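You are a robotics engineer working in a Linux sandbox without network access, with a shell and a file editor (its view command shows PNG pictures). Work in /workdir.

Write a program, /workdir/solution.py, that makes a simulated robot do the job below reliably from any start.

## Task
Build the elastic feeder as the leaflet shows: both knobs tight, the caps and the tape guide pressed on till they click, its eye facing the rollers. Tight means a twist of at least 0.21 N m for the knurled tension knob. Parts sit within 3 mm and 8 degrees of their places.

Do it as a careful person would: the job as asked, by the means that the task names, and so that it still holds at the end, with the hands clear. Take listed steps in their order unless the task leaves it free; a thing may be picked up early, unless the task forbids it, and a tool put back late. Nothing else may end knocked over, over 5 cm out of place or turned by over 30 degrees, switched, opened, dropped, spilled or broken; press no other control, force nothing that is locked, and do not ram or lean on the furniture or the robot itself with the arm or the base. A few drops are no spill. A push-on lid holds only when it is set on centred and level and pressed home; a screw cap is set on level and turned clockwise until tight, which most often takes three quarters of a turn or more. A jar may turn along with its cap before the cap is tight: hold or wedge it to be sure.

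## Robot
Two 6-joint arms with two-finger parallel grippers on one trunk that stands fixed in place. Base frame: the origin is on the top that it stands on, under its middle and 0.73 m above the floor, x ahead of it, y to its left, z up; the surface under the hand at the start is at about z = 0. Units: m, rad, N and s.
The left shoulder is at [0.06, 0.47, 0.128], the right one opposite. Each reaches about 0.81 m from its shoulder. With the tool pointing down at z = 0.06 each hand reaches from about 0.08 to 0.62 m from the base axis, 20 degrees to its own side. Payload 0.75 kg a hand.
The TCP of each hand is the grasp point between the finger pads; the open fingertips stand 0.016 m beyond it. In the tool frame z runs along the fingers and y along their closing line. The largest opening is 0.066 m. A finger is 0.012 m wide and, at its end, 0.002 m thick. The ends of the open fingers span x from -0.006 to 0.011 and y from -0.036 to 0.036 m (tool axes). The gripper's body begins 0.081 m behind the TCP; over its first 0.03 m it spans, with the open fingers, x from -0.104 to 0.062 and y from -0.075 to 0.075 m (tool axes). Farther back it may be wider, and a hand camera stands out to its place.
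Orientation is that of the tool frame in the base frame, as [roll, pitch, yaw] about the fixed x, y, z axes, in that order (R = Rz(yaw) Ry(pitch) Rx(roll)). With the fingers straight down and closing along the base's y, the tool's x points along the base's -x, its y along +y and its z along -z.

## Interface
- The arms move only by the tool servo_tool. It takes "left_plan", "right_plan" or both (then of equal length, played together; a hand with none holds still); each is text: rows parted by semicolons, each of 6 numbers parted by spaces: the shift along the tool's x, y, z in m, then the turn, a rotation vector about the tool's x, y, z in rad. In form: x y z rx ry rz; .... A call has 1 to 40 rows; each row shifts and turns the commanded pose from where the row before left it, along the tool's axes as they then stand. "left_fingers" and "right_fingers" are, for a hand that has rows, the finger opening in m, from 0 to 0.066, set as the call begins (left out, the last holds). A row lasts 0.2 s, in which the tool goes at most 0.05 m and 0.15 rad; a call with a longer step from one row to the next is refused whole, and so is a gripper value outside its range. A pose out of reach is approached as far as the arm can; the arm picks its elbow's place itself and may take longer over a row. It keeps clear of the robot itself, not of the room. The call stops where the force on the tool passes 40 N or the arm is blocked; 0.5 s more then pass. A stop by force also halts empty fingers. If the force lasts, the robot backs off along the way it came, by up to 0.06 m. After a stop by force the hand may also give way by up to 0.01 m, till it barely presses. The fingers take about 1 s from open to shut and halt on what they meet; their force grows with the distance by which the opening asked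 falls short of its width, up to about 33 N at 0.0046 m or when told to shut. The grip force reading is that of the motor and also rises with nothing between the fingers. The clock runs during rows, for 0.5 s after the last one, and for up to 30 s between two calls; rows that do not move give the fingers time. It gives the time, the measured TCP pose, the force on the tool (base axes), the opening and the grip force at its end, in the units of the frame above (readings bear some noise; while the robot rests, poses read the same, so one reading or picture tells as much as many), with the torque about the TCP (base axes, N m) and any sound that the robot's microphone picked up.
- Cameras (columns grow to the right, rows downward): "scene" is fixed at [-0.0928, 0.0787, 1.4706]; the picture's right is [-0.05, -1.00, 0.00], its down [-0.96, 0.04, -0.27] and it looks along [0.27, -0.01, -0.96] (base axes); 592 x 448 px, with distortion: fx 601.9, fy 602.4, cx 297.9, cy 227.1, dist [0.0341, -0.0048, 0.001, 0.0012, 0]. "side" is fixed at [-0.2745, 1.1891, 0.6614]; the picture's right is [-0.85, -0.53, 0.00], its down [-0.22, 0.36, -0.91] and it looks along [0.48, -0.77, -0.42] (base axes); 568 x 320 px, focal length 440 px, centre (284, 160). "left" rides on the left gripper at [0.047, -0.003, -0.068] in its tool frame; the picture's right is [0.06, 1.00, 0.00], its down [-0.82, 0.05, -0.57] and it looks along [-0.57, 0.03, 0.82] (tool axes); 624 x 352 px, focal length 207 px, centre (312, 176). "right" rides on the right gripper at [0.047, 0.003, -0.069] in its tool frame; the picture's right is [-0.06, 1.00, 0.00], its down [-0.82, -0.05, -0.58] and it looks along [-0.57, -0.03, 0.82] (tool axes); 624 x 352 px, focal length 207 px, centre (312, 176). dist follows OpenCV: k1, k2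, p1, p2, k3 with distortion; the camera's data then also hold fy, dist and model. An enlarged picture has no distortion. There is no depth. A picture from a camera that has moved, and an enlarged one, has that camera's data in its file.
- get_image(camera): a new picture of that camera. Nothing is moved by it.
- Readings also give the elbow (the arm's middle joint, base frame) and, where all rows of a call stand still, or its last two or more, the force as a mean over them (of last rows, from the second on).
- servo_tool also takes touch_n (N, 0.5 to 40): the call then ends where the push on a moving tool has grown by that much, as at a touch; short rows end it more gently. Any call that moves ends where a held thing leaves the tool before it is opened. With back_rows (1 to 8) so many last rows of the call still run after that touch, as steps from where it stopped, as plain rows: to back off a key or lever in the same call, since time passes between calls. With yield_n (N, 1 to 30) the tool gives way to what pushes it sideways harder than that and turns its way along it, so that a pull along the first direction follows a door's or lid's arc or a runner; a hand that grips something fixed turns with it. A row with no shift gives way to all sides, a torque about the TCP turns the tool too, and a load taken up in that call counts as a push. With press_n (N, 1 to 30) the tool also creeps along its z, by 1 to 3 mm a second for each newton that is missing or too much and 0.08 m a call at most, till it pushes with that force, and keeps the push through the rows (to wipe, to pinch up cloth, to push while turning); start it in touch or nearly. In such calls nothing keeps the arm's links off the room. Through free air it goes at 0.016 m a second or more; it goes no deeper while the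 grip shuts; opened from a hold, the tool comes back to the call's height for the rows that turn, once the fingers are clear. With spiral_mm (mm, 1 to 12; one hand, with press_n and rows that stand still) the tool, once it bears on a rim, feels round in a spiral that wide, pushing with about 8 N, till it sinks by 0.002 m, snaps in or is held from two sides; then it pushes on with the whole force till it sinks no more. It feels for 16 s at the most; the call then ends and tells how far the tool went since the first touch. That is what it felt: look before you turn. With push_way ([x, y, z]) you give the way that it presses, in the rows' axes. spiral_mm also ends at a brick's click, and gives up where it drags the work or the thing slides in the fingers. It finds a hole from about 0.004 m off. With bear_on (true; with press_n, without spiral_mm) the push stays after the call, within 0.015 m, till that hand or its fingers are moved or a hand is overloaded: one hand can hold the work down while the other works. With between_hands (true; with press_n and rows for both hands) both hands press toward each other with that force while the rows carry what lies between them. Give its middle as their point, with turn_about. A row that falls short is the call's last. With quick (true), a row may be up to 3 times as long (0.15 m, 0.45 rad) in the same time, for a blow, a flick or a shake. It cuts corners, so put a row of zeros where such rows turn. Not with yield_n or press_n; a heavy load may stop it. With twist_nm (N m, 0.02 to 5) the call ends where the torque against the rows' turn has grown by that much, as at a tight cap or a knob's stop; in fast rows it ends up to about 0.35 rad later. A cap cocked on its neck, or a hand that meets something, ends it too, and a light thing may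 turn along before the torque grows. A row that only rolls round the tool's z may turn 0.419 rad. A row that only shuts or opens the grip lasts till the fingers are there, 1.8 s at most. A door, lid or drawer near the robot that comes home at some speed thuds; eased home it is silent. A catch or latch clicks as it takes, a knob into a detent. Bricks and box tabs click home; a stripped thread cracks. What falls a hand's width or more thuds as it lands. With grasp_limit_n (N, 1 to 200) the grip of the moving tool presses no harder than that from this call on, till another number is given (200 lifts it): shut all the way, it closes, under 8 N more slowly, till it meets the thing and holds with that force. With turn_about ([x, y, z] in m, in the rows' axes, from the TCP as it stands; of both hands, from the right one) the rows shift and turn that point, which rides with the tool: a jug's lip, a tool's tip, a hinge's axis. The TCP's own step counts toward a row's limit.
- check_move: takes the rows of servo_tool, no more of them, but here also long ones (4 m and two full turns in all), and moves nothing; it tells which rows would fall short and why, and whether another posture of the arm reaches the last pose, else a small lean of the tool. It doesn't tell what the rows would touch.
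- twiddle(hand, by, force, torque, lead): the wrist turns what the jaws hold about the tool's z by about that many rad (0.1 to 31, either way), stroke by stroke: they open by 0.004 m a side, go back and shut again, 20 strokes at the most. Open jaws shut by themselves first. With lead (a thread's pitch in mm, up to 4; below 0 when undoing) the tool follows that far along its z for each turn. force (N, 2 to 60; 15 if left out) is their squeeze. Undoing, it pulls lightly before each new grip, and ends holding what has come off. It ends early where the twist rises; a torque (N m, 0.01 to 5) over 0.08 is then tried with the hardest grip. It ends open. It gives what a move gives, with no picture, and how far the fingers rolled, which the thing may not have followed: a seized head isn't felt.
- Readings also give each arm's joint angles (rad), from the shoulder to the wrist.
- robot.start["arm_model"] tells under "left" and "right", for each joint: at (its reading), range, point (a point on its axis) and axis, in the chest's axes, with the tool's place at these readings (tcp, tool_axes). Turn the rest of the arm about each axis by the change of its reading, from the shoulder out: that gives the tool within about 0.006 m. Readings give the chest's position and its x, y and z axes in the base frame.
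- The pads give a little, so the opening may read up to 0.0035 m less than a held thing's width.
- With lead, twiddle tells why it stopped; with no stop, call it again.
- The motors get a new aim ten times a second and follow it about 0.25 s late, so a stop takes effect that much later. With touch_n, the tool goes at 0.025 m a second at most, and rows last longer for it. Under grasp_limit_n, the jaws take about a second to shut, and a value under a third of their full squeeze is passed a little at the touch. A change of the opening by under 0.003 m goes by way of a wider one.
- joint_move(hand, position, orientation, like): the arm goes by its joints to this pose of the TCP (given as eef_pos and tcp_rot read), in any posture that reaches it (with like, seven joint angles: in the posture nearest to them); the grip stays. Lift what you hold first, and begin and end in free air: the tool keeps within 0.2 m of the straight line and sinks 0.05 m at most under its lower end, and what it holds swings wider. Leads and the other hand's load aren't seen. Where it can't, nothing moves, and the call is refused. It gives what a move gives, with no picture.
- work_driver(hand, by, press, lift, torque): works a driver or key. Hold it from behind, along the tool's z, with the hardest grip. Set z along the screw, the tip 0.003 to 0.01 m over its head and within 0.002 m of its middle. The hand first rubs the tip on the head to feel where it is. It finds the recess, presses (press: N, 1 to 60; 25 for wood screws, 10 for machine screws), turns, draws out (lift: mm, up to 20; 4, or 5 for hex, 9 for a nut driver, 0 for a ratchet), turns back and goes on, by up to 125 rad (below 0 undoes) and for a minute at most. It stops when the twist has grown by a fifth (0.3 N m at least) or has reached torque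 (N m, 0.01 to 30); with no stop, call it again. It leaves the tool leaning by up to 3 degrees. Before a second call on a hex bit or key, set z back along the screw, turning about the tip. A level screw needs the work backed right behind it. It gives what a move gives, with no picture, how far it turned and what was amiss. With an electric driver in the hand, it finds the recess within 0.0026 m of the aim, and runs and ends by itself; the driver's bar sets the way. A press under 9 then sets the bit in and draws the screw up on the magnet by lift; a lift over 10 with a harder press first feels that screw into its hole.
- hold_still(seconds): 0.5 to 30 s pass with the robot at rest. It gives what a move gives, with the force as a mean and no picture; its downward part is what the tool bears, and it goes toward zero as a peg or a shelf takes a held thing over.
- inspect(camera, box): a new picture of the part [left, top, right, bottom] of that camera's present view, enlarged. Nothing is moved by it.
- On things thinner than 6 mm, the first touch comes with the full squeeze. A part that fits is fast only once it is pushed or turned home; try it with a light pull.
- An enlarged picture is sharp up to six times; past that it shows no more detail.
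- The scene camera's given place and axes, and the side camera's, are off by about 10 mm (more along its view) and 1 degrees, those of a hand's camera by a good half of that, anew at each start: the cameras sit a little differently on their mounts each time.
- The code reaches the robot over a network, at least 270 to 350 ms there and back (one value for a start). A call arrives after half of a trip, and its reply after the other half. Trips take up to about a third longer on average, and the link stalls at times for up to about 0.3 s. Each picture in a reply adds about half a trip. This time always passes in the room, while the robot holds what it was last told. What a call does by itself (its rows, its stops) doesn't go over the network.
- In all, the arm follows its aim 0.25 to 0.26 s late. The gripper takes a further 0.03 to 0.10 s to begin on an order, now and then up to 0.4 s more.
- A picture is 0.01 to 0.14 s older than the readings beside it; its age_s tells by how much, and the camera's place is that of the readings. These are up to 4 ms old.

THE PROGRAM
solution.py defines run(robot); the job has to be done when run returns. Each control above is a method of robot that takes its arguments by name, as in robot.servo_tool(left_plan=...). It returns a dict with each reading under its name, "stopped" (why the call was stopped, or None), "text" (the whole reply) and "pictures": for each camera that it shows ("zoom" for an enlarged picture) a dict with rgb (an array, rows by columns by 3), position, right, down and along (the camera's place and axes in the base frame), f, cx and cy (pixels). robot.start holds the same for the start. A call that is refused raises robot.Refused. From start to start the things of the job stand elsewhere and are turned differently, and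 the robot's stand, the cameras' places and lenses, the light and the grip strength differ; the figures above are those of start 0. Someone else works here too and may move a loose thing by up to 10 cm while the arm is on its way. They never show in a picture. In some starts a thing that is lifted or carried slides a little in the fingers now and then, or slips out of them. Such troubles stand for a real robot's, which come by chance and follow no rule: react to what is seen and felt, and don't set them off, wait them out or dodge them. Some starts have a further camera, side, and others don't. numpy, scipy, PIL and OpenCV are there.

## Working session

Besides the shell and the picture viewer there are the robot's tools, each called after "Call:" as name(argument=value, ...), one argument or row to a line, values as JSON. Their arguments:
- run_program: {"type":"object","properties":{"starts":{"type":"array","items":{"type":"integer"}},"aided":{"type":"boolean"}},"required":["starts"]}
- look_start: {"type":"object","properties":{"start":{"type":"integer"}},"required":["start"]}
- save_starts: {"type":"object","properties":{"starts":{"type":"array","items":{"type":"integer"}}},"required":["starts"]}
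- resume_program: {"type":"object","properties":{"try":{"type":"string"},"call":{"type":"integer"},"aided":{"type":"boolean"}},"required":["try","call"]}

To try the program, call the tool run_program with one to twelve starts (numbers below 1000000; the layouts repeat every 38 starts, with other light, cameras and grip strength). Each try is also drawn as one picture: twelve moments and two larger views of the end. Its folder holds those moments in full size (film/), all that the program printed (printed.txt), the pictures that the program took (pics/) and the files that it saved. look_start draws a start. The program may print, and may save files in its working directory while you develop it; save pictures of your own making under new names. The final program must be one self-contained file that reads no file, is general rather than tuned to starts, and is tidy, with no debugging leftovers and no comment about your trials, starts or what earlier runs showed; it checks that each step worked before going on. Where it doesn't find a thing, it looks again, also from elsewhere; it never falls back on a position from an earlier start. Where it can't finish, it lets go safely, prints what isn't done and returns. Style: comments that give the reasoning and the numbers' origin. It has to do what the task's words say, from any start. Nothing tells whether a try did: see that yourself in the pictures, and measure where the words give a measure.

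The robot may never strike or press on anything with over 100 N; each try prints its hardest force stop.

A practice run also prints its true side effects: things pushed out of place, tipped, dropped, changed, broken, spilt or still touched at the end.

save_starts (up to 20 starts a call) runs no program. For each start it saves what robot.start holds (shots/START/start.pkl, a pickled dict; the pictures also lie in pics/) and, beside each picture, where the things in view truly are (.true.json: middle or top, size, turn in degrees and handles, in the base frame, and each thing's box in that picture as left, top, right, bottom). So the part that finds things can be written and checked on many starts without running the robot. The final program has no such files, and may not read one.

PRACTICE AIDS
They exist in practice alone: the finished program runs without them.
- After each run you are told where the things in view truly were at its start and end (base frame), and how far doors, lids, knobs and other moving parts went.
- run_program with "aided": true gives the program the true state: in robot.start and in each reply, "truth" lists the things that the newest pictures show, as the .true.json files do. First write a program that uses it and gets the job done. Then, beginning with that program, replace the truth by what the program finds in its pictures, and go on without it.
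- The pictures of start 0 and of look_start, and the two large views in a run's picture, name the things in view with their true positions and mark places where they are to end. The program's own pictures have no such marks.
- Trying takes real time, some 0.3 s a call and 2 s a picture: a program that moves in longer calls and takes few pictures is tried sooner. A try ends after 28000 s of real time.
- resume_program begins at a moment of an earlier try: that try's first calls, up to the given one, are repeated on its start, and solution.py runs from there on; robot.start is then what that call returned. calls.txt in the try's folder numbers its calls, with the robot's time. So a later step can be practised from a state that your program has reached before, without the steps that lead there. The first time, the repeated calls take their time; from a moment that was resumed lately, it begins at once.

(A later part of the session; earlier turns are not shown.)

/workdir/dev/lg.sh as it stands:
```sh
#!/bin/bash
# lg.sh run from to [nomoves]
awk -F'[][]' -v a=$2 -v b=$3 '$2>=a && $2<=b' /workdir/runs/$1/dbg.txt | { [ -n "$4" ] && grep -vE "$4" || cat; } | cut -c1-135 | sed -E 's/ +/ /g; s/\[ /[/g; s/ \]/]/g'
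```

```bash
cd /workdir; cat src/a_geom.py src/b_base.py src/c_arm.py
```

```text
"""Builds the elastic feeder in the leaflet's order, with two arms and their cameras.

The arms' readings are off by degrees and their joints stick, while a bore is only 0.5 mm wider in radius than its pin.
So each arm is first calibrated against the feeder's base, and before a part goes onto its pin, the part and the base are
measured by the same hand camera, so that what is left of that camera's error cancels. Each part is seen to be down
before the next is fetched, the caps and the guide are heard to click, and the knobs are turned until their twist is felt.
Whatever goes wrong raises a Setback: the hands are freed, and the step is tried again from what the cameras then show.

Lengths are in m and angles in rad unless a comment says otherwise; poses are in the robot's base frame.
"""
import re
from itertools import chain, product

import cv2
import numpy as np
from scipy.spatial.transform import Rotation

MM = 0.001
DEG = np.pi / 180
UP = np.array([0.0, 0.0, 1.0])


# ---------------------------------------------------------------- frames (4 x 4 matrices)

def frame(position=(0, 0, 0), turn=None):
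    T = np.eye(4)
    T[:3, 3] = position
    if turn is not None:
        T[:3, :3] = turn
    return T


def turn_by(vector):
    return cv2.Rodrigues(np.asarray(vector, float))[0]


def turn_of(R):
    return Rotation.from_matrix(R[:3, :3]).as_rotvec()


def about_y(angle):
    c, s = np.cos(angle), np.sin(angle)
    return np.array([[c, 0, s], [0, 1, 0], [-s, 0, c]])


def about_z(angle):
    c, s = np.cos(angle), np.sin(angle)
    return np.array([[c, -s, 0], [s, c, 0], [0, 0, 1]])


def small(six):
    """The frame that is shifted by six[:3] and turned by the vector six[3:]."""
    return frame(six[:3], turn_by(six[3:]))


def six_of(T):
    return np.r_[T[:3, 3], turn_of(T)]


def inverse(T):
    return frame(-T[:3, :3].T @ T[:3, 3], T[:3, :3].T)


def apply(T, points):
    return np.asarray(points) @ T[:3, :3].T + T[:3, 3]


def shifted(T, by):
    return frame(T[:3, 3] + by, T[:3, :3])


def on_table(x, y, yaw):
    return frame((x, y, 0), about_z(yaw))


def unit(v):
    return v / (np.linalg.norm(v, axis=-1, keepdims=True) + 1e-12)


def wrap(angle):
    return (angle + np.pi) % (2 * np.pi) - np.pi


def heading(v):
    return np.arctan2(v[1], v[0])


def slope(function, x, step=1e-5):
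    """Jacobian by differences."""
    y = function(x)
    return np.array([(function(x + d) - y) / step for d in np.eye(len(x)) * step]).T


# ---------------------------------------------------------------- the arms' geometry

# Link sizes as robot.start["arm_model"] gives them. The joints, in order: waist, shoulder, elbow,
# forearm roll, wrist bend, wrist roll.
SHOULDER = {"left": np.array([0.06, 0.47, 0.128]), "right": np.array([0.06, -0.47, 0.128])}
UPPER_ARM = np.array([0.06, 0.0, 0.3])
FOREARM, HAND = 0.3, 0.1997
# The joints' ranges less a margin for the readings' offsets. The elbow stays bent, since a straighter arm
# reaches only 7 mm farther and misses its aim by centimetres.
LEAST_BEND = 0.3
JOINT_LOW = np.array([-2.9, -1.6, 0.2 + LEAST_BEND, -1.2, 0.35, -2.85])
JOINT_HIGH = np.array([2.9, 1.14, 2.95, 1.2, 2.10, 2.85])


def forward(side, q):
    R = about_z(q[0]) @ about_y(q[1])
    elbow = SHOULDER[side] + R @ UPPER_ARM
    R = R @ about_y(q[2])
    wrist = elbow + R[:, 2] * FOREARM
    R = R @ about_z(q[3]) @ about_y(q[4]) @ about_z(q[5])
    return frame(wrist + R[:, 2] * HAND, R)


def joints_for(side, T, least_bend=0.0):
    """Elbow-up joint angles; for a pose out of reach, those of the arm stretched toward it."""
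    wrist = T[:3, 3] - T[:3, 2] * HAND - SHOULDER[side]
    upper, lean = np.linalg.norm(UPPER_ARM), np.arctan2(UPPER_ARM[0], UPPER_ARM[2])
    bend = np.arccos(np.clip((wrist @ wrist - upper ** 2 - FOREARM ** 2) / (2 * upper * FOREARM), -1, np.cos(least_bend)))
    rise = np.arctan2(np.hypot(*wrist[:2]), wrist[2]) - np.arctan2(FOREARM * np.sin(bend), upper + FOREARM * np.cos(bend))
    M = (about_z(heading(wrist)) @ about_y(rise + bend)).T @ T[:3, :3]
    return np.array([heading(wrist), rise - lean, bend + lean, np.arctan2(M[1, 2], M[0, 2]),
                     np.arccos(np.clip(M[2, 2], -1, 1)), np.arctan2(M[2, 1], -M[2, 0])])


def pointing_down(position, yaw, tilt=0.0):
    """A tool pose: the hand camera looks toward yaw, and the fingers lean that way by tilt."""
    return frame(position, about_z(yaw) @ about_y(np.pi - tilt))


# ---------------------------------------------------------------- pictures

# Colours as ranges of log(red / green), log(blue / green) and log(green), each less that of the wood in
# the same camera: that takes the light and the camera's colour cast out.
ANY = (-9, 9)
COLOURS = {"red": ((0.3, 9), (0.0, 9), ANY), "orange": ((0.17, 9), (-9, -0.1), ANY), "blue": ((-9, -0.3), (0.58, 9), ANY),
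           "yellow": ((-9, 0.1), (-9, -0.35), ANY), "green": ((-9, -0.27), (0.05, 0.32), (-0.9, 9)),
           "card": ((-0.15, -0.04), (0.02, 0.18), (-0.45, 0.45)), "black": ((-0.34, -0.1), (0.2, 0.55), (-9, -0.35)),
           "metal": ((-0.34, -0.13), (0.22, 0.52), (-0.5, 9)), "white": ((-0.34, -0.13), (0.2, 0.52), (-0.4, 9)),
           "wood": ((-0.09, 0.15), (-0.3, 0.13), (-1.0, 0.5)), "not wood": (ANY, (0.13, 9), (-0.9, 9))}


class Picture:
    """A picture with its lens and the pose that its camera is believed to have."""

    def __init__(self, data):
        self.rgb = data["rgb"].astype(np.float32)
        self.focal = np.array([data["f"], data.get("fy", data["f"])])
        # The lens data count from the picture's corner, arrays from the first pixel's middle.
        self.centre = np.array([data["cx"], data["cy"]]) - 0.5
        self.distortion = data.get("dist")
        u, _, v = np.linalg.svd(np.array([data["right"], data["down"], data["along"]]).T)
        self.pose = frame(data["position"], u @ v)
        self.size = np.array(self.rgb.shape[1::-1])
        self.layers = {}

    def wood_colour(self):
        """The log colour of the table top, or None if little of it is in view."""
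        local = apply(inverse(self.pose), np.mgrid[0.06:0.6:0.008, -0.6:0.6:0.008, 0:1].reshape(3, -1).T)
        at = self.pixels(local)
        colour = np.log(self.sample(at[None])[0] + 5)[self.shows(at) & (local[:, 2] > 0.02)]
        wood = colour[(colour[:, 0] - colour[:, 2] > 0.35) & (colour[:, 0] > colour[:, 1]) & (colour[:, 1] > 3.9)]
        return np.median(wood, 0) if len(wood) > 300 else None

    def balance(self, wood):
        red, green, blue = np.moveaxis(np.log(cv2.GaussianBlur(self.rgb, (0, 0), 0.7) + 5) - wood, -1, 0)
        self.tint = np.dstack([red - green, blue - green, green]).astype(np.float32)

    def likeness(self, colour):
        """For each pixel, 0 to 1: how well it falls in the colour's ranges."""
        if colour not in self.layers:
            low, high = np.array(COLOURS[colour], np.float32).T
            inside = np.minimum(self.tint - low, high - self.tint) / np.float32([0.04, 0.05, 0.15])
            self.layers[colour] = np.clip(inside.min(-1) + 0.5, 0, 1)
        return self.layers[colour]

    def smoothed(self, blur):
        blur = round(blur * 4) / 4
        if blur not in self.layers:
            # The root evens out the contrast between bright and shaded places.
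            self.layers[blur] = cv2.GaussianBlur(np.sqrt(self.rgb), (0, 0), blur)
        return self.layers[blur]

    def changes(self, blur):
        """The products (xx, xy, yy) of the colour's slopes, scaled so that a step gives its height at any blur."""
        key = "changes", round(blur * 4) / 4
        if key not in self.layers:
            x, y = (cv2.Sobel(self.smoothed(blur), -1, *order) * (key[1] * 2.5 / 8) for order in ((1, 0), (0, 1)))
            self.layers[key] = np.dstack([(x * x).sum(-1), (x * y).sum(-1), (y * y).sum(-1)])
        return self.layers[key]

    def pixels(self, local):
        """Where points given in the camera's own frame appear."""
        xy = local[..., :2] / np.maximum(local[..., 2:], 1e-3)
        if self.distortion is not None:
            k1, k2, p1, p2 = self.distortion[:4]
            x, y = xy[..., 0], xy[..., 1]
            r2 = np.minimum(x * x + y * y, 2.0)
            radial = 1 + k1 * r2 + k2 * r2 * r2
            xy = np.stack([x * radial + 2 * p1 * x * y + p2 * (r2 + 2 * x * x),
                           y * radial + 2 * p2 * x * y + p1 * (r2 + 2 * y * y)], -1)
        return xy * self.focal + self.centre

    def project(self, points):
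        return self.pixels(apply(inverse(self.pose), points))

    def shows(self, pixels, margin=0):
        return ((pixels >= margin) & (pixels <= self.size - 1 - margin)).all(-1)

    def sample(self, pixels, image=None):
        image = self.rgb if image is None else image
        where = np.clip(pixels, -9, 9999).astype(np.float32)
        return cv2.remap(image, where[..., 0], where[..., 1], cv2.INTER_LINEAR, borderMode=cv2.BORDER_CONSTANT)


def edge_normals(picture, pose, points, along, outward):
    """Pixels of an outline's points, and the outline's outward normals in the picture."""
    at = picture.pixels(apply(pose, points))
    tangent = unit(picture.pixels(apply(pose, points + along * 1e-4)) - at)
    normal = tangent[:, ::-1] * [1, -1]
    side = ((picture.pixels(apply(pose, points + outward * 1e-4)) - at) * normal).sum(1)
    return at, normal * np.where(side < 0, -1, 1)[:, None]


def fit_outline(picture, pose, points, found, normal, spread, prior_pose, prior_weight):
    """Moves pose (thing in camera) so that points lie on the edges found; stray edges count little.

    prior_weight is the inverse covariance of a step small(six) from prior_pose, in the thing's frame.
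    Returns the pose, the edges' own information matrix and what is left of each edge's miss in pixels.
    """
    def miss(six):
        return ((picture.pixels(apply(pose @ small(six), points)) - found) * normal).sum(1)

    for round_ in range(5):
        J, left = slope(miss, np.zeros(6)), miss(np.zeros(6))
        scale = max(spread, np.median(abs(left)) * 2) if round_ < 3 else spread
        weight = 1 / (1 + (left / scale) ** 2) ** 2 / spread ** 2
        # Neighbouring edge points err alike, so several of them count as one.
        information = J.T @ (J * weight[:, None]) / 2
        pull = J.T @ (left * weight) / 2 + prior_weight @ six_of(inverse(prior_pose) @ pose)
        pose = pose @ small(-np.linalg.solve(information + prior_weight, pull))
    return pose, information, miss(np.zeros(6))


# ---------------------------------------------------------------- the feeder base in a hand's picture

BASE_HALF = np.array([0.14, 0.065])
BASE_FOOT, BASE_TOP, BASE_BEVEL = 5 * MM, 13 * MM, 1.5 * MM  # the plate stands on feet


def limb(profile, eye_out, eye_up):
    """Which corner (out, up) of a cross-section is outermost for an eye above it: that one is its outline."""
    out, up = np.array(profile).T
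    widest = np.argmax((out - np.atleast_1d(eye_out)[:, None]) / np.maximum(eye_up - up, 1e-3), 1)
    return out[widest], up[widest]


def box_outline(half, foot, top, bevel, eye):
    """Points round a bevelled box's silhouette, with the edges' directions and their outward sides."""
    parts = []
    for axis in (0, 1):
        run = np.arange(2 * MM - half[1 - axis], half[1 - axis] - 1.5 * MM, 2 * MM)
        wide = half[axis]
        section = [(wide - bevel, foot), (wide, foot + bevel), (wide, top - bevel), (wide - bevel, top)]
        for sign in (-1, 1):
            out, up = limb(section, sign * eye[axis], eye[2])
            points, along, outward = np.zeros((3, len(run), 3))
            points[:, axis], points[:, 1 - axis], points[:, 2] = sign * out, run, up
            along[:, 1 - axis], outward[:, axis] = 1, sign
            parts.append((points, along, outward))
    return [np.vstack(column) for column in zip(*parts)]


def greenness(rgb):
    return (rgb[..., 1] - rgb[..., 0]) / (rgb.sum(-1) + 30)


def fit_base(picture, guess, covariance, reach):
    """The base's pose in the camera from the edges where green meets wood, sought within reach pixels.

    Returns the pose, the edges' information matrix and that of the guess, or None.
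    """
    tint, light = greenness(picture.rgb), picture.rgb.sum(-1)
    layers = np.dstack([(tint > 0.02) & (light > 70), (tint < -0.03) & (light > 130),
                        picture.rgb[..., 1] - picture.rgb[..., 0]]).astype(np.float32)
    pose, prior = guess, np.linalg.inv(covariance)
    # Over the end pin as little as 3 cm of edge shows. That will do where the guess is close already.
    fewest = 10 if reach <= 14 else 30
    for width in [w for w in (60, 30, 14) if w <= reach] + [6, 3, 3]:
        points, along, outward = box_outline(BASE_HALF, BASE_FOOT, BASE_TOP, BASE_BEVEL, inverse(pose)[:3, 3])
        at, normal = edge_normals(picture, pose, points, along, outward)
        steps = np.arange(-width - 4, width + 4.1, 0.5)
        green, wood, level = np.moveaxis(picture.sample(at[:, None] + normal[:, None] * steps[:, None], layers), -1, 0)
        k = np.arange(8, len(steps) - 8)
        clean = np.minimum.reduce([green[:, k - 4], green[:, k - 7], wood[:, k + 4], wood[:, k + 7]]) > 0.9
        best = k[np.argmax(np.where(clean, level[:, k - 1] - level[:, k + 1] - 0.05 * abs(steps[k]), -1e9), 1)]
        seen = clean.any(1) & (apply(pose, points)[:, 2] > 0.02)
        if seen.sum() < fewest:
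            return None
        # The share of green in the pixels across the edge places it to a fraction of a pixel.
        across = np.take_along_axis(level, best[:, None] + np.arange(-5, 6), 1)[seen]
        share = (across - across[:, -1:]) / (across[:, :1] - across[:, -1:])
        offset = steps[best[seen] - 5] + (share.sum(1) - 0.5) * 0.5
        pose, information, miss = fit_outline(picture, pose, points[seen], at[seen] + normal[seen] * offset[:, None],
                                              normal[seen], max(0.25, width / 10), guess, prior)
    if (abs(miss) < 0.5).sum() < max(fewest, 0.6 * len(miss)):
        return None
    return pose, information, prior


# ---------------------------------------------------------------- self-calibration

# Each joint's gear has about this much play, which no calibration removes.
PLAY = np.array([0.12, 0.06, 0.06, 0.12, 0.12, 0.13]) * DEG


class Calibration:
    """A Kalman filter over both arms' joint offsets, both hand cameras' mounts and the base's place.

    The readings are off by degrees, but by a steady angle in each joint, and every look at the base
    tells where the camera truly is.
    """
    START = {"left": 0, "right": 12}

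    def __init__(self):
        arm = np.r_[np.array([1.5, 1.2, 1.2, 4, 2.5, 3]) * DEG, [7 * MM] * 3, [0.6 * DEG] * 3]
        self.x = np.zeros(27)
        self.covariance = np.diag(np.r_[arm, arm, 1, 1, 1] ** 2)
        self.given_mount = {}

    def offsets(self, side, x=None):
        return (self.x if x is None else x)[self.START[side]:][:6]

    def mount(self, side, x=None):
< truncated lines 337-397 >
...n grows with the weight that they hold up, and they sag.
    """
    elbow_arm = FOREARM * np.sin(q[1] + q[2])
    shoulder_arm = 0.306 * np.sin(q[1] + 0.2) + elbow_arm
    rising = np.array([-0.0024, 0.005, 0.0, -0.002, -0.002, -0.0037])
    falling = np.array([0.0024, 0.008 + 0.078 * shoulder_arm, 0.042 * elbow_arm, 0.002, 0.002, 0.0037])
    return np.where(direction > 0, rising, falling)


# A joint is only turned back for more than this, since crossing its friction costs some accuracy.
WORTH_TURNING = np.array([1, 3, 2, 0.3, 0.3, 0.3]) / 1000
# The joints' stiffness in N m per rad, from pressing on the base and on a tight knob.
STIFFNESS = np.array([61, 320, 280, 111, 53, 15])


class Arm:
    """Moves one arm in true poses: it allows for the readings' offsets and for the joints' friction.

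    aim: the joint readings wanted. command: the robot's commanded pose, which the rows shift.
    trim: what this arm has been found to need on top of that (outward, sideways, up, roll).
    """

    def __init__(self, robot, side, calibration):
        self.robot, self.side, self.calibration = robot, side, calibration
        self.lens = Picture(robot.get_image(camera=side)["pictures"][side])
        start = forward(side, self.counted(robot.start["arm_model"][side]["at"]))
        calibration.given_mount[side] = inverse(start) @ self.lens.pose
        self.sounds, self.woods = [], []
        self.direction, self.trim = np.ones(6), np.zeros(4)
        self.take(robot.start)
        self.lose_track()
        # What the hand holds, and the tool's pose in that part's frame.
        self.load, self.grip = None, None

    def counted(self, angles):
        """The third reading stands for no joint, and the left arm counts its waist and rolls the other way."""
        return np.delete(angles, 2) * ([-1, 1, 1, -1, 1, -1] if self.side == "left" else 1)

    def take(self, reply):
        self.reply, self.width = reply, reply[self.side + "_grip_width"]
        read = frame(reply[self.side + "_eef_pos"], Rotation.from_euler("xyz", reply[self.side + "_tcp_rot"]).as_matrix())
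        # Pose and joints are about equally noisy, 0.3 mm at the hand.
        self.q = (joints_for(self.side, read) + self.counted(reply[self.side + "_joint angles"])) / 2
        self.sounds += re.findall("snap|pop", str(reply.get("heard")))
        self.hitch = reply.get("stopped") or "out of reach" in reply["text"] and "a pose was out of reach"

    def lose_track(self):
        """After a hitch the robot commands about the measured pose, but may have backed off by a centimetre."""
        self.aim = self.farthest = self.q
        self.command, self.lost, self.landed = self.command_for(self.q), True, False

    @property
    def pose(self):
        return forward(self.side, self.q + self.calibration.offsets(self.side))

    @property
    def aimed_pose(self):
        return forward(self.side, self.aim + self.calibration.offsets(self.side))

    @property
    def twist(self):
        """The torque against a clockwise turn. It is the wrist motor's own, so it has little friction in it."""
        return -forward(self.side, self.q)[:3, 2] @ self.reply[self.side + "_torque"]

    @property
    def tip(self):
        """The point that matters, in the tool frame: the foot of a held part, else the TCP."""
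        return inverse(self.grip)[:3, 3] if self.load else np.zeros(3)

    @property
    def give(self):
        """How far the joints' softness lets the tip shift sideways for each newton that pushes it up."""
        levers = slope(lambda q: apply(forward(self.side, q), self.tip), self.q)
        return levers / STIFFNESS @ levers[2] * [1, 1, 0]

    def holds(self, part):
        # The pads give, and a waist is narrower than the rim.
        return -6 * MM < self.width - 2 * part.shape.radius < 2 * MM

    def readings_at(self, pose):
        return joints_for(self.side, pose) - self.calibration.offsets(self.side)

    def readings_near(self, pose):
        """The readings at pose or, if that is out of reach, at a pose close to it."""
        q = joints_for(self.side, pose, LEAST_BEND) - self.calibration.offsets(self.side)
        return np.clip(q, JOINT_LOW - 0.04, JOINT_HIGH + 0.04)

    def reaches(self, pose):
        q = self.readings_at(pose)
        return bool((q > JOINT_LOW).all() and (q < JOINT_HIGH).all())

    def command_for(self, aim):
        """The pose to command so that the joints come to rest at these readings."""
        command = forward(self.side, aim - friction_lag(aim, self.direction) + np.r_[np.zeros(5), self.trim[3]])
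        return shifted(command, about_z(aim[0]) @ self.trim[:3])

    def path_through(self, poses, step, start=None):
        """Joint readings along straight lines through the poses; the wrist rolls the way that its range allows."""
        path, offsets = [self.aim if start is None else start], self.calibration.offsets(self.side)
        for pose in poses:
            first, last = path[-1], self.readings_near(pose)
            origin = forward(self.side, first + offsets)[:3, 3]
            count = int(max(np.linalg.norm(pose[:3, 3] - origin) / step, abs(last - first).max() / 0.11)) + 1
            for share in np.arange(1, count + 1) / count:
                between = forward(self.side, first + (last - first) * share + offsets)
                between[:3, 3] = origin + (pose[:3, 3] - origin) * share
                path.append(self.readings_near(between))
        return path[1:]

    def aim_at(self, aim):
        """Makes these readings the aim and notes which joints turn back for them; returns the pose to command."""
        onward = (aim - self.farthest) * self.direction
        self.aim, self.farthest, self.landed = aim, np.where((onward > 0) | (onward < -WORTH_TURNING), aim, self.farthest), False
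        self.direction = np.where(onward < -WORTH_TURNING, -self.direction, self.direction)
        return self.command_for(aim)

    def follow(self, path, fingers=None, rest=0, **options):
        """Plays a path of joint readings, each commanded ahead by its friction."""
        self.play([row for aim in path for row in self.rows_to(self.aim_at(aim))] + [np.zeros(6)] * rest, fingers, **options)

    def rows_to(self, command):
        step = six_of(inverse(self.command) @ command)
        count = int(max(np.linalg.norm(step[:3]) / 0.049, np.linalg.norm(step[3:]) / 0.149)) + 1
        if abs(step[:5]).max() < 2e-5:
            # A row that only rolls may be longer.
            step[:5], count = 0, int(abs(step[5]) / 0.41) + 1
        self.command = command
        return [np.r_[turn_by(step[3:] * k / count).T @ step[:3], step[3:]] / count for k in range(count)]

    def play(self, rows, fingers=None, **options):
        if fingers is not None:
            options[self.side + "_fingers"] = float(np.clip(fingers, 0, 0.066))
        for first in range(0, len(rows), 40):
            plan = "; ".join(" ".join("%.6f" % v for v in row) for row in rows[first:first + 40])
            self.take(self.robot.servo_tool(**{self.side + "_plan": plan}, **options))
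            #D note_move(self, self.reply, rows, options)
            if self.hitch:
                return self.lose_track()

    def go(self, pose, step, **options):
        self.follow(self.path_through([pose], step), **options)

    def set_fingers(self, opening):
        """Opens or shuts on the spot; five still rows give the fingers their second."""
        self.play([np.zeros(6)] * 5, opening)

    def push(self, force):
        """Leans on what is under the hand. Each joint aims past by its share, so no force goes sideways."""
        lever = slope(lambda q: forward(self.side, q + self.calibration.offsets(self.side))[2, 3:], self.aim)[0]
        rows = [self.rows_to(self.command_for(self.aim - share * force * lever / STIFFNESS)) for share in (0.6, 0.8, 1)]
        self.play(sum(rows, []) + [np.zeros(6)] * 3)

    def ease(self):
        """Takes a push off by aiming at the height reached, with no joint turning back: that could pull."""
        self.farthest = self.readings_at(shifted(self.aimed_pose, UP * (self.pose - self.aimed_pose)[2, 3]))
        self.follow([self.farthest], rest=1)

    def miss(self, pose):
        """What the tip lacks to be where pose has it, in the trim's terms."""
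        shift = apply(pose, self.tip) - apply(self.pose, self.tip)
        return np.r_[about_z(-self.aim[0]) @ shift, turn_of(inverse(self.pose) @ pose)[2]]

    def lower(self, pose):
        """A pose under the present one, leant about the tip by up to 2 degrees if that keeps the shoulder from turning back.

        A stretched arm sinks by its elbow while its shoulder lifts, and a lifting shoulder gives way to any push.
        """
        pivot = frame(apply(pose, self.tip), about_z(self.aim[0]))

        def leant(angle):
            return pivot @ frame(turn=about_y(angle)) @ inverse(pivot) @ pose

        shoulder = self.readings_at(pose)[1]
        if shoulder >= self.aim[1]:
            return pose
        return leant(np.clip(0.01 * (self.aim[1] - shoulder) / (self.readings_at(leant(0.01))[1] - shoulder), -2 * DEG, 2 * DEG))

    def land(self, pose, way=(), fingers=None):
        """Comes to pose from above and from one side, always alike: then the hand stops within 0.3 mm of where
        it stopped before, while small corrections on the spot get lost in the joints' friction and play."""
        above = joints_for(self.side, shifted(pose, about_z(heading(pose[:3, 3] - SHOULDER[self.side])) @ [0, -6 * MM, 12 * MM]))
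        # The shoulder has to come from above even where the elbow alone would do.
        above[1] = min(above[1], joints_for(self.side, pose)[1] - 0.01)
        above = forward(self.side, above)
        if way:
            self.follow(self.path_through([*way, above], 0.03), fingers, rest=1)
        else:
            self.jump(above)
        if not self.hitch:
            self.jump(pose)
        self.landed = not self.hitch
        # The shoulder sinks while it waits, so the height is learnt at once.
        self.trim[2] = np.clip(self.trim[2] + 0.8 * self.landed * self.miss(self.aimed_pose)[2], -0.012, 0.012)

    def settle(self, pose, within):
        """Unless the hand is within that much of pose, lands there, mending the last miss; returns whether it moved."""
        outward, sideways, up, roll = self.miss(pose)
        # The roll counts as a length on the bridge.
        if np.linalg.norm([outward, sideways, roll * 0.03]) < within and abs(up) < 2.5 * MM \
                and np.linalg.norm(turn_of(inverse(self.pose) @ pose)) < 2 * DEG:
            return False
        self.trim = np.clip(self.trim + self.landed * self.miss(self.aimed_pose) * [0.9, 0.9, 0, 0.9], -0.02, 0.02)
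        self.land(pose)
        return True

    def rise(self, by):
        self.go(shifted(self.aimed_pose, UP * by), step=0.015)

    def jump(self, pose):
        """Goes by the joints to pose, which over a few centimetres is straight enough.

        Rows each leave a little error in the robot's commanded pose; this sets it exactly.
        """
        command = self.aim_at(self.readings_near(pose))
        like = np.insert(self.counted(np.insert(joints_for(self.side, command), 2, 0)), 2, 0)
        try:
            self.take(self.robot.joint_move(hand=self.side, position=command[:3, 3].tolist(), like=like.tolist(),
                                            orientation=Rotation.from_matrix(command[:3, :3]).as_euler("xyz").tolist()))
        except self.robot.Refused:
            # Rows get as near as the arm can.
            return self.play(self.rows_to(command))
        #D note_move(self, self.reply, [], {})
        self.command, self.lost = command, False
        if self.hitch:
            self.lose_track()

    def look(self, box=None):
        """A picture from this hand (box: a part of it, enlarged) with the camera's calibrated pose."""
        if box is None:
            reply = self.robot.get_image(camera=self.side)
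        else:
            reply = self.robot.inspect(camera=self.side, box=[int(v) for v in box])
        picture = Picture(reply["pictures"][self.side if box is None else "zoom"])
        # The arm creeps on after a move, so the joints are taken from the picture's own pose.
        self.q = joints_for(self.side, picture.pose @ inverse(self.calibration.given_mount[self.side]))
        picture.pose = self.calibration.camera(self.side, self.q)
        wood = picture.wood_colour() if box is None else None
        if wood is not None:
            self.woods.append(wood)
        picture.balance(np.median(self.woods, 0) if self.woods else np.log(picture.rgb.mean((0, 1)) + 5))
        #D note_picture(picture, self)
        return picture

    def zoom_on(self, shape, pose, slack):
        """An enlarged picture of a shape at this pose, with slack round it."""
        camera = self.calibration.camera(self.side, self.q)
        local = apply(inverse(camera) @ pose, hull(shape))
        at, size = self.lens.pixels(local), self.lens.size
        low, high = at.min(0), at.max(0)
        # Pictures stay sharp up to six times.
        half = np.clip((((high - low) / 2 + slack * self.lens.focal / local[:, 2].mean()) / size).max(), 1 / 12, 1 / 2) * size
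        middle = np.clip((low + high) / 2, half, size - half)
        return self.look(np.r_[middle - half, middle + half].round())


class Overview:
    """The fixed camera over the table; its given pose is corrected once the hands know where the base is."""

    def __init__(self, robot):
        self.robot, self.correction, self.wood = robot, np.eye(4), None

    def look(self, box=None):
        if box is None:
            picture = Picture(self.robot.get_image(camera="scene")["pictures"]["scene"])
            wood = picture.wood_colour()
            self.wood = np.log(picture.rgb.mean((0, 1)) + 5) if wood is None else wood
        else:
            picture = Picture(self.robot.inspect(camera="scene", box=[int(v) for v in box])["pictures"]["zoom"])
        picture.pose = self.correction @ picture.pose
        picture.balance(self.wood)
        #D note_picture(picture, None)
        return picture

    def tiles(self, whole, places):
        """Enlarged pictures that cover these places; they overlap by more than a part's size."""
        at, size, overlap = whole.project(places), whole.size / 2.6, 30
        at = at[whole.shows(at)]
        if len(at):
            low, high = at.min(0), np.maximum(at.max(0), at.min(0) + size)
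            counts = np.ceil((high - low - overlap) / (size - overlap) - 1e-6).astype(int)
            for x in np.linspace(low[0], high[0] - size[0], counts[0]):
                for y in np.linspace(low[1], high[1] - size[1], counts[1]):
                    corner = np.minimum([x, y], whole.size - size)
                    if ((at > corner + overlap / 2) & (at < corner + size - overlap / 2)).all(1).any():
                        yield self.look(np.r_[corner, corner + size])
```

```bash
cd /workdir; grep -n -i "force\|passed\|stop" runs/033_start208/dbg.txt | cut -c1-220 | head -20; cd dev; ./lg.sh 033_start208 765 1015 | head -120
```

```text
403:[342]   . l 5 [269. 352.  18.] err [-0.5  0.1  0.3] F [-6.  1. 17.] w 39.9 t [-1. -0. -3. -3.] stopped in row 1 (left hand): the force on the tool passed its limit at 40 N (the readings are from after the stop); the 
911:[752]   . l 35 [452.  96. 110.] err [ 0.5 -0.6 -1.8] F [ 1.  0. -1.] w 28.1 t [ 0. -0. -1.  0.] stopped in row 8 (left hand): the torque grew by the amount asked; the commanded pose is now the measured one 
1259:[1001]   . l 21 [437.  21. 113.] err [-2.1  0.2  0.6] F [-1.  1.  1.] w 28.1 t [ 0. -0. -0.  1.] stopped in row 12 (left hand): the torque grew by the amount asked; the commanded pose is now the measured one 
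[765] . l 0 [329. 499. 302.] err [-0.9 -0.7 2.] F [0. -0. 1.] w 46.2 t [0. -0. -1. 0.] 
[766] . r 19 [451. -210. 94.] err [0.6 -2.8 -3.4] F [-0. 0. -2.] w 45.7 t [-1. -1. -3. 1.] 
[767] . r 0 [448. -204. 85.] err [0.9 -1.5 -0.5] F [1. 0. 2.] w 45.7 t [-1. -1. -3. 1.] 
[769] measure knob [-0.3 0.1] yaw 0 z 0.8 0.57
[770] . r 0 [450. -206. 51.] err [0.4 0. -0.3] F [1. 1. 1.] w 45.7 t [-0. -1. -3. -2.] 
[771] . r 0 [447. -202. 38.] err [0.4 -0.7 -1.] F [0. 2. 2.] w 45.7 t [-0. -1. -3. -2.] 
[772] measure knob [-0.1 0.1] yaw 0 z 0.4 0.52
[773] . r 0 [446. -202. 21.] err [0.2 -0.4 0.2] F [1. 1. 1.] w 45.7 t [-0. -1. -2. -2.] 
[774] . r 5 [446. -202. 19.] err [-0.1 -0.6 -1.7] F [-1. -1. 3.] w 29.1 t [-0. -1. -2. -2.] 
[775] load knob [1.6 -0.7 19.8] moved [-0.7 2. -0.7] [-0.1 -0.1 0.] 0.61
[776] . r 18 [442. 7. 168.] err [2. -2.4 5.] F [-1. -2. -3.] w 29.1 t [-0. -1. -2. -2.] 
[777] . r 0 [435. 13. 140.] err [-0.1 -0.8 -1.6] F [1. 1. 2.] w 29.1 t [-0. -1. -2. -2.] 
[778] load knob [1.2 -0.7 20.4] moved [-0.6 0.2 -0.4] [-0.1 0. 0.] 0.69
[779] base right surprise 1.4 [424.7 1.5 -98.3] [0.2 -0.6 -0.3 -0. -0. 0.1]
[779] offset [-0.01 -0.23] miss 0.23 over entry 14.9 [-0.1 -0.4 0.1]
[780] . r 0 [441. 8. 143.] err [2. -0.6 -6.] F [2. 3. -1.] w 29.1 t [1. -1. -1. 3.] 
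[781] . r 0 [435. 13. 129.] err [1.3 -0.1 -0.3] F [1. 2. 2.] w 29.1 t [1. -1. -1. 3.] 
[782] load knob [1.1 -0.7 20.7] moved [-0.2 0.1 -0.2] [-0.1 -0.1 0.] 0.68
[783] base right surprise 0.9 [424.6 1.5 -98.3] [-0.1 -0.7 -0.3 -0. -0. 0.1]
[783] offset [0.95 0.18] miss 0.96 over entry 2.5 [-0.3 -0.3 -0.]
[784] . r 0 [439. 8. 144.] err [0.9 -0.9 -4.7] F [-1. -1. -2.] w 29.1 t [1. -1. -1. 2.] 
[785] . r 0 [435. 12. 130.] err [1. -0.4 0.2] F [1. 1. 1.] w 29.1 t [1. -1. -1. 2.] 
[786] load knob [1. -0.6 20.7] moved [-0. 0. -0.] [-0. -0.1 -0.] 0.66
[787] base right surprise 0.8 [424.6 1.5 -98.2] [0.1 -0.5 -0.4 -0. -0. 0.]
[787] offset [0.8 0.27] miss 0.84 over entry 4.2 [-0.2 -0.3 -0.]
[788] . r 0 [435. 14. 120.] err [0.8 1.2 2.] F [-0. -0. 13.] w 29.1 t [1. -1. -1. 2.] 
[788] entered knob -4.0 
[789] load knob [0.8 -0.7 20.9] moved [-0.2 0.2 -0.1] [-0. -0.1 -0.] 0.66
[790] base right surprise 1.3 [424.5 1.5 -98.2] [0.1 -0.6 -0.2 -0. -0.1 0.]
[790] offset [-0.76 0.39] miss 0.85 over entry -4.0 [-0. 0.1 -0.1]
[791] . r 2 [435. 14. 120.] err [1.2 0.6 1.9] F [-1. -2. 9.] w 29.0 t [1. -1. -1. 2.] 
[792] . r 6 [435. 14. 120.] err [1.2 0.7 2.2] F [1. 1. 14.] w 29.0 t [1. -1. -1. 2.] 
[792] pressed knob height -0.8 []
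[793] . r 2 [435. 14. 120.] err [1.2 0.7 -0.] F [-1. -4. 1.] w 29.0 t [1. -1. -1. 2.] 
[794] . r 5 [434. 13. 116.] err [0.3 -0.4 -4.3] F [-2. -4. -0.] w 37.6 t [1. -1. -1. 2.] 
[795] base right surprise 0.7 [424.5 1.5 -98.2] [0.2 -0.5 -0.3 -0. -0.1 0.]
[796] on pin knob [-0.1 0. 7.1] yaw 0.0 0.61
[797] . r 2 [433. 13. 137.] err [-0.5 0.2 -8.] F [-2. -6. -1.] w 37.6 t [1. -1. -1. 2.] 
[798] . r 32 [325. -507. 316.] err [-0.4 -1.2 -0.9] F [0. -0. -2.] w 37.6 t [1. -1. -1. 2.] 
[799] . r 0 [330. -501. 303.] err [-0.3 -1.4 3.] F [0. 0. 2.] w 37.6 t [1. -1. -1. 2.] 
[800] . l 31 [430. 15. 175.] err [-0.3 0.8 0.1] F [-0. 1. -1.] w 46.2 t [0. -0. -2. 0.] 
[801] . l 0 [435. 17. 146.] err [-0.7 -1. -2.4] F [-0. 0. 1.] w 46.2 t [0. -0. -2. 0.] 
[802] base left surprise 1.3 [424.2 1.8 -98.1] [-0.1 -0. 0.5 0. -0. 0.1]
[803] on pin knob [-0. -0.1 7.] yaw -0.0 0.54
[804] base left surprise 0.5 [424.1 1.9 -98.1] [-0.1 0.1 0.4 0. -0. 0.]
[805] . l 0 [431. 15. 141.] err [1. 0.8 -1.6] F [4. -4. 0.] w 46.2 t [-0. 0. -0. -3.] 
[806] . l 0 [435. 18. 121.] err [0. 0.1 -0.3] F [0. -1. 1.] w 46.2 t [-0. 0. -0. -3.] 
[807] base left surprise 0.6 [424.1 1.9 -98.1] [0.2 0.2 0.6 0.1 -0.1 -0.]
[808] . l 5 [436. 18. 119.] err [0.6 -0.1 -2.] F [-1. 1. 3.] w 28.4 t [-0. 0. -0. -3.] 
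[809] . l 1 [436. 18. 120.] err [0.4 0.1 -0.4] F [4. -7. 0.] w 28.4 t [-0. 0. -0. -3.] 
[809] stroke yaw 1.67 twist 0.043
[810] . l 1 [436. 19. 119.] err [0.6 0.2 -1.] F [4. -6. -0.] w 28.4 t [-0. 0. -0. -3.] 
[810] stroke yaw 1.59 twist 0.031
[811] . l 21 [440. 22. 118.] err [0.2 0.2 -2.] F [-6. 5. -1.] w 28.4 t [-0. 0. -0. -3.] 
[811] stroke yaw -0.09 twist -0.101
[812] . l 5 [440. 21. 118.] err [1. -0.4 -1.9] F [-2. 1. 0.] w 46.1 t [-0. 0. -0. -3.] 
[812] turned 1.84 False []
[813] . l 22 [430. 15. 140.] err [-0.1 0.9 -1.7] F [-3. 5. -1.] w 46.1 t [-0. 0. -0. -3.] 
[814] . l 0 [434. 18. 120.] err [-0.9 -0.1 -1.6] F [-0. -1. 0.] w 46.1 t [-0. 0. -0. -3.] 
[815] base left surprise 1.0 [424.1 2. -98.2] [-0.2 0.2 0.6 0.1 -0. -0.]
[816] . l 0 [431. 14. 141.] err [0.4 -0.1 -1.2] F [0. -0. -2.] w 46.1 t [0. 0. 1. 0.] 
[817] . l 0 [435. 18. 123.] err [-0.5 -0.3 1.4] F [0. -1. 1.] w 46.1 t [0. 0. 1. 0.] 
[818] base left surprise 0.6 [424.1 2. -98.2] [0.3 0. 0.5 0. -0. 0.]
[819] . l 5 [434. 18. 118.] err [-0.9 -0.4 -3.2] F [-1. 0. 4.] w 28.6 t [0. 0. -0. 0.] 
[820] . l 1 [434. 18. 118.] err [-0.5 0.2 -1.3] F [3. -4. 0.] w 28.6 t [0. 0. -0. 0.] 
[820] stroke yaw 1.67 twist 0.085
[821] . l 1 [435. 19. 119.] err [-0.5 0.4 -1.2] F [2. -5. -0.] w 28.6 t [0. 0. -0. 0.] 
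[821] stroke yaw 1.59 twist 0.010
[822] . l 21 [440. 23. 117.] err [0.6 1.3 -2.3] F [-7. 7. -2.] w 28.6 t [0. 0. -0. 0.] 
[822] stroke yaw -0.09 twist -0.082
[823] . l 5 [441. 22. 117.] err [1.5 1. -2.4] F [-1. 1. 0.] w 45.4 t [0. 0. -0. 0.] 
[823] turned 3.68 False []
[824] . l 22 [430. 14. 141.] err [-0.1 -0.4 -1.1] F [-2. 6. -2.] w 45.4 t [0. 0. -0. 0.] 
[825] . l 0 [435. 17. 120.] err [-0.1 -0.3 -1.3] F [-0. 1. 2.] w 45.4 t [0. 0. -0. 0.] 
[826] base left surprise 0.7 [424.1 1.9 -98.2] [0.3 0. 0.5 0. -0. -0.]
[827] . l 0 [431. 14. 141.] err [0.3 0.2 -0.8] F [-0. -1. -2.] w 45.4 t [0. -0. 1. 0.] 
[828] . l 0 [435. 18. 122.] err [0.4 0.2 1.4] F [1. -1. 1.] w 45.4 t [0. -0. 1. 0.] 
[829] base left surprise 0.7 [424.1 1.9 -98.2] [0.1 0.1 0.6 0. -0.1 0.]
[830] . l 5 [436. 18. 119.] err [0.6 0.2 -1.5] F [-0. -2. 8.] w 28.5 t [0. -0. -0. 0.] 
[831] . l 1 [435. 18. 119.] err [0.2 -0. -0.] F [6. -8. 0.] w 28.5 t [0. -0. -0. 0.] 
[831] stroke yaw 1.67 twist -0.002
[832] . l 1 [436. 18. 119.] err [0.5 -0.1 -0.2] F [5. -6. -1.] w 28.5 t [0. -0. -0. 0.] 
[832] stroke yaw 1.59 twist 0.028
[833] . l 21 [440. 22. 118.] err [0.4 0.2 -1.2] F [-6. 4. -1.] w 28.4 t [0. -0. -0. 0.] 
[833] stroke yaw -0.09 twist -0.073
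[834] . l 5 [441. 21. 118.] err [1.5 -0.5 -1.7] F [-1. 0. 1.] w 46.2 t [0. -0. -0. 0.] 
[834] turned 5.52 False []
[835] . l 22 [430. 14. 140.] err [-0.6 -0.4 -1.3] F [-3. 6. -1.] w 46.2 t [0. -0. -0. 0.] 
[836] . l 0 [434. 17. 119.] err [-0.6 -0.5 -1.5] F [1. -2. 1.] w 46.2 t [0. -0. -0. 0.] 
[837] base left surprise 0.4 [424.1 1.9 -98.2] [0.2 0.1 0.5 0. -0. 0.]
[838] . l 5 [434. 17. 117.] err [-0.6 -0.5 -3.3] F [-2. 2. 0.] w 28.9 t [0. -0. 1. 0.] 
[839] . l 1 [435. 18. 117.] err [-0.1 0.2 -2.] F [5. -7. -0.] w 28.9 t [0. -0. 1. 0.] 
[839] stroke yaw 1.67 twist -0.002
[840] . l 1 [435. 19. 117.] err [-0.4 0.3 -1.9] F [5. -7. -1.] w 28.9 t [0. -0. 1. 0.] 
[840] stroke yaw 1.59 twist 0.047
[841] . l 21 [440. 22. 116.] err [0.6 1.1 -2.7] F [-5. 5. -2.] w 28.9 t [0. -0. 1. 0.] 
[841] stroke yaw -0.09 twist -0.106
[842] . l 5 [441. 22. 116.] err [1.4 1.1 -2.5] F [-4. 4. -1.] w 45.7 t [0. -0. 1. 0.] 
[842] turned 7.36 False []
[843] . l 22 [429. 14. 140.] err [-0.9 0.3 -0.4] F [-4. 6. -1.] w 45.7 t [0. -0. 1. 0.] 
[844] . l 0 [434. 17. 121.] err [-1.1 -0.9 0.4] F [1. -2. 2.] w 45.7 t [0. -0. 1. 0.] 
[845] base left surprise 0.7 [424.1 1.9 -98.2] [0.2 0.1 0.6 0.1 -0.1 -0.]
[846] . l 0 [431. 15. 140.] err [0.9 0.6 -0.5] F [0. -0. -1.] w 45.7 t [-0. 1. 1. 1.] 
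[847] . l 0 [435. 18. 121.] err [-0.5 0. 0.9] F [0. -1. -0.] w 45.7 t [-0. 1. 1. 1.] 
[848] base left surprise 0.9 [424. 1.9 -98.2] [0.3 -0. 0.7 0.1 -0.1 -0.]
[849] . l 5 [435. 18. 119.] err [0.3 0. -1.3] F [-1. 1. 1.] w 28.5 t [-0. 1. 0. 1.] 
[850] . l 1 [435. 18. 118.] err [0.5 0.3 -0.4] F [4. -7. 0.] w 28.5 t [-0. 1. 0. 1.] 
[850] stroke yaw 1.67 twist 0.010
[851] . l 1 [435. 18. 118.] err [0.6 0.2 -0.5] F [5. -6. 1.] w 28.5 t [-0. 1. 0. 1.] 
[851] stroke yaw 1.59 twist 0.086
[852] . l 21 [440. 22. 117.] err [1.2 1.2 -1.3] F [-4. 3. -2.] w 28.5 t [-0. 1. 0. 1.] 
[852] stroke yaw -0.09 twist -0.051
[853] . l 5 [441. 22. 118.] err [1.4 1.1 -1.1] F [-4. 3. -1.] w 46.6 t [-0. 1. 0. 1.] 
[853] turned 9.20 False []
[854] . l 22 [431. 16. 140.] err [1.2 1.6 -0.9] F [-3. 5. -2.] w 46.6 t [-0. 1. 0. 1.] 
[855] . l 0 [435. 18. 120.] err [-0.2 0.2 0.2] F [1. -1. 1.] w 46.6 t [-0. 1. 0. 1.] 
[856] base left surprise 0.7 [424. 1.9 -98.2] [0.3 0. 0.6 0.1 -0.1 -0.]
[857] . l 5 [435. 18. 119.] err [-0.3 -0.1 -1.2] F [-1. -0. 4.] w 28.8 t [-0. 1. -0. 1.] 
[858] . l 1 [435. 18. 119.] err [-0.1 -0.2 0.4] F [4. -6. -1.] w 28.7 t [-0. 1. -0. 1.] 
[858] stroke yaw 1.67 twist 0.018
```

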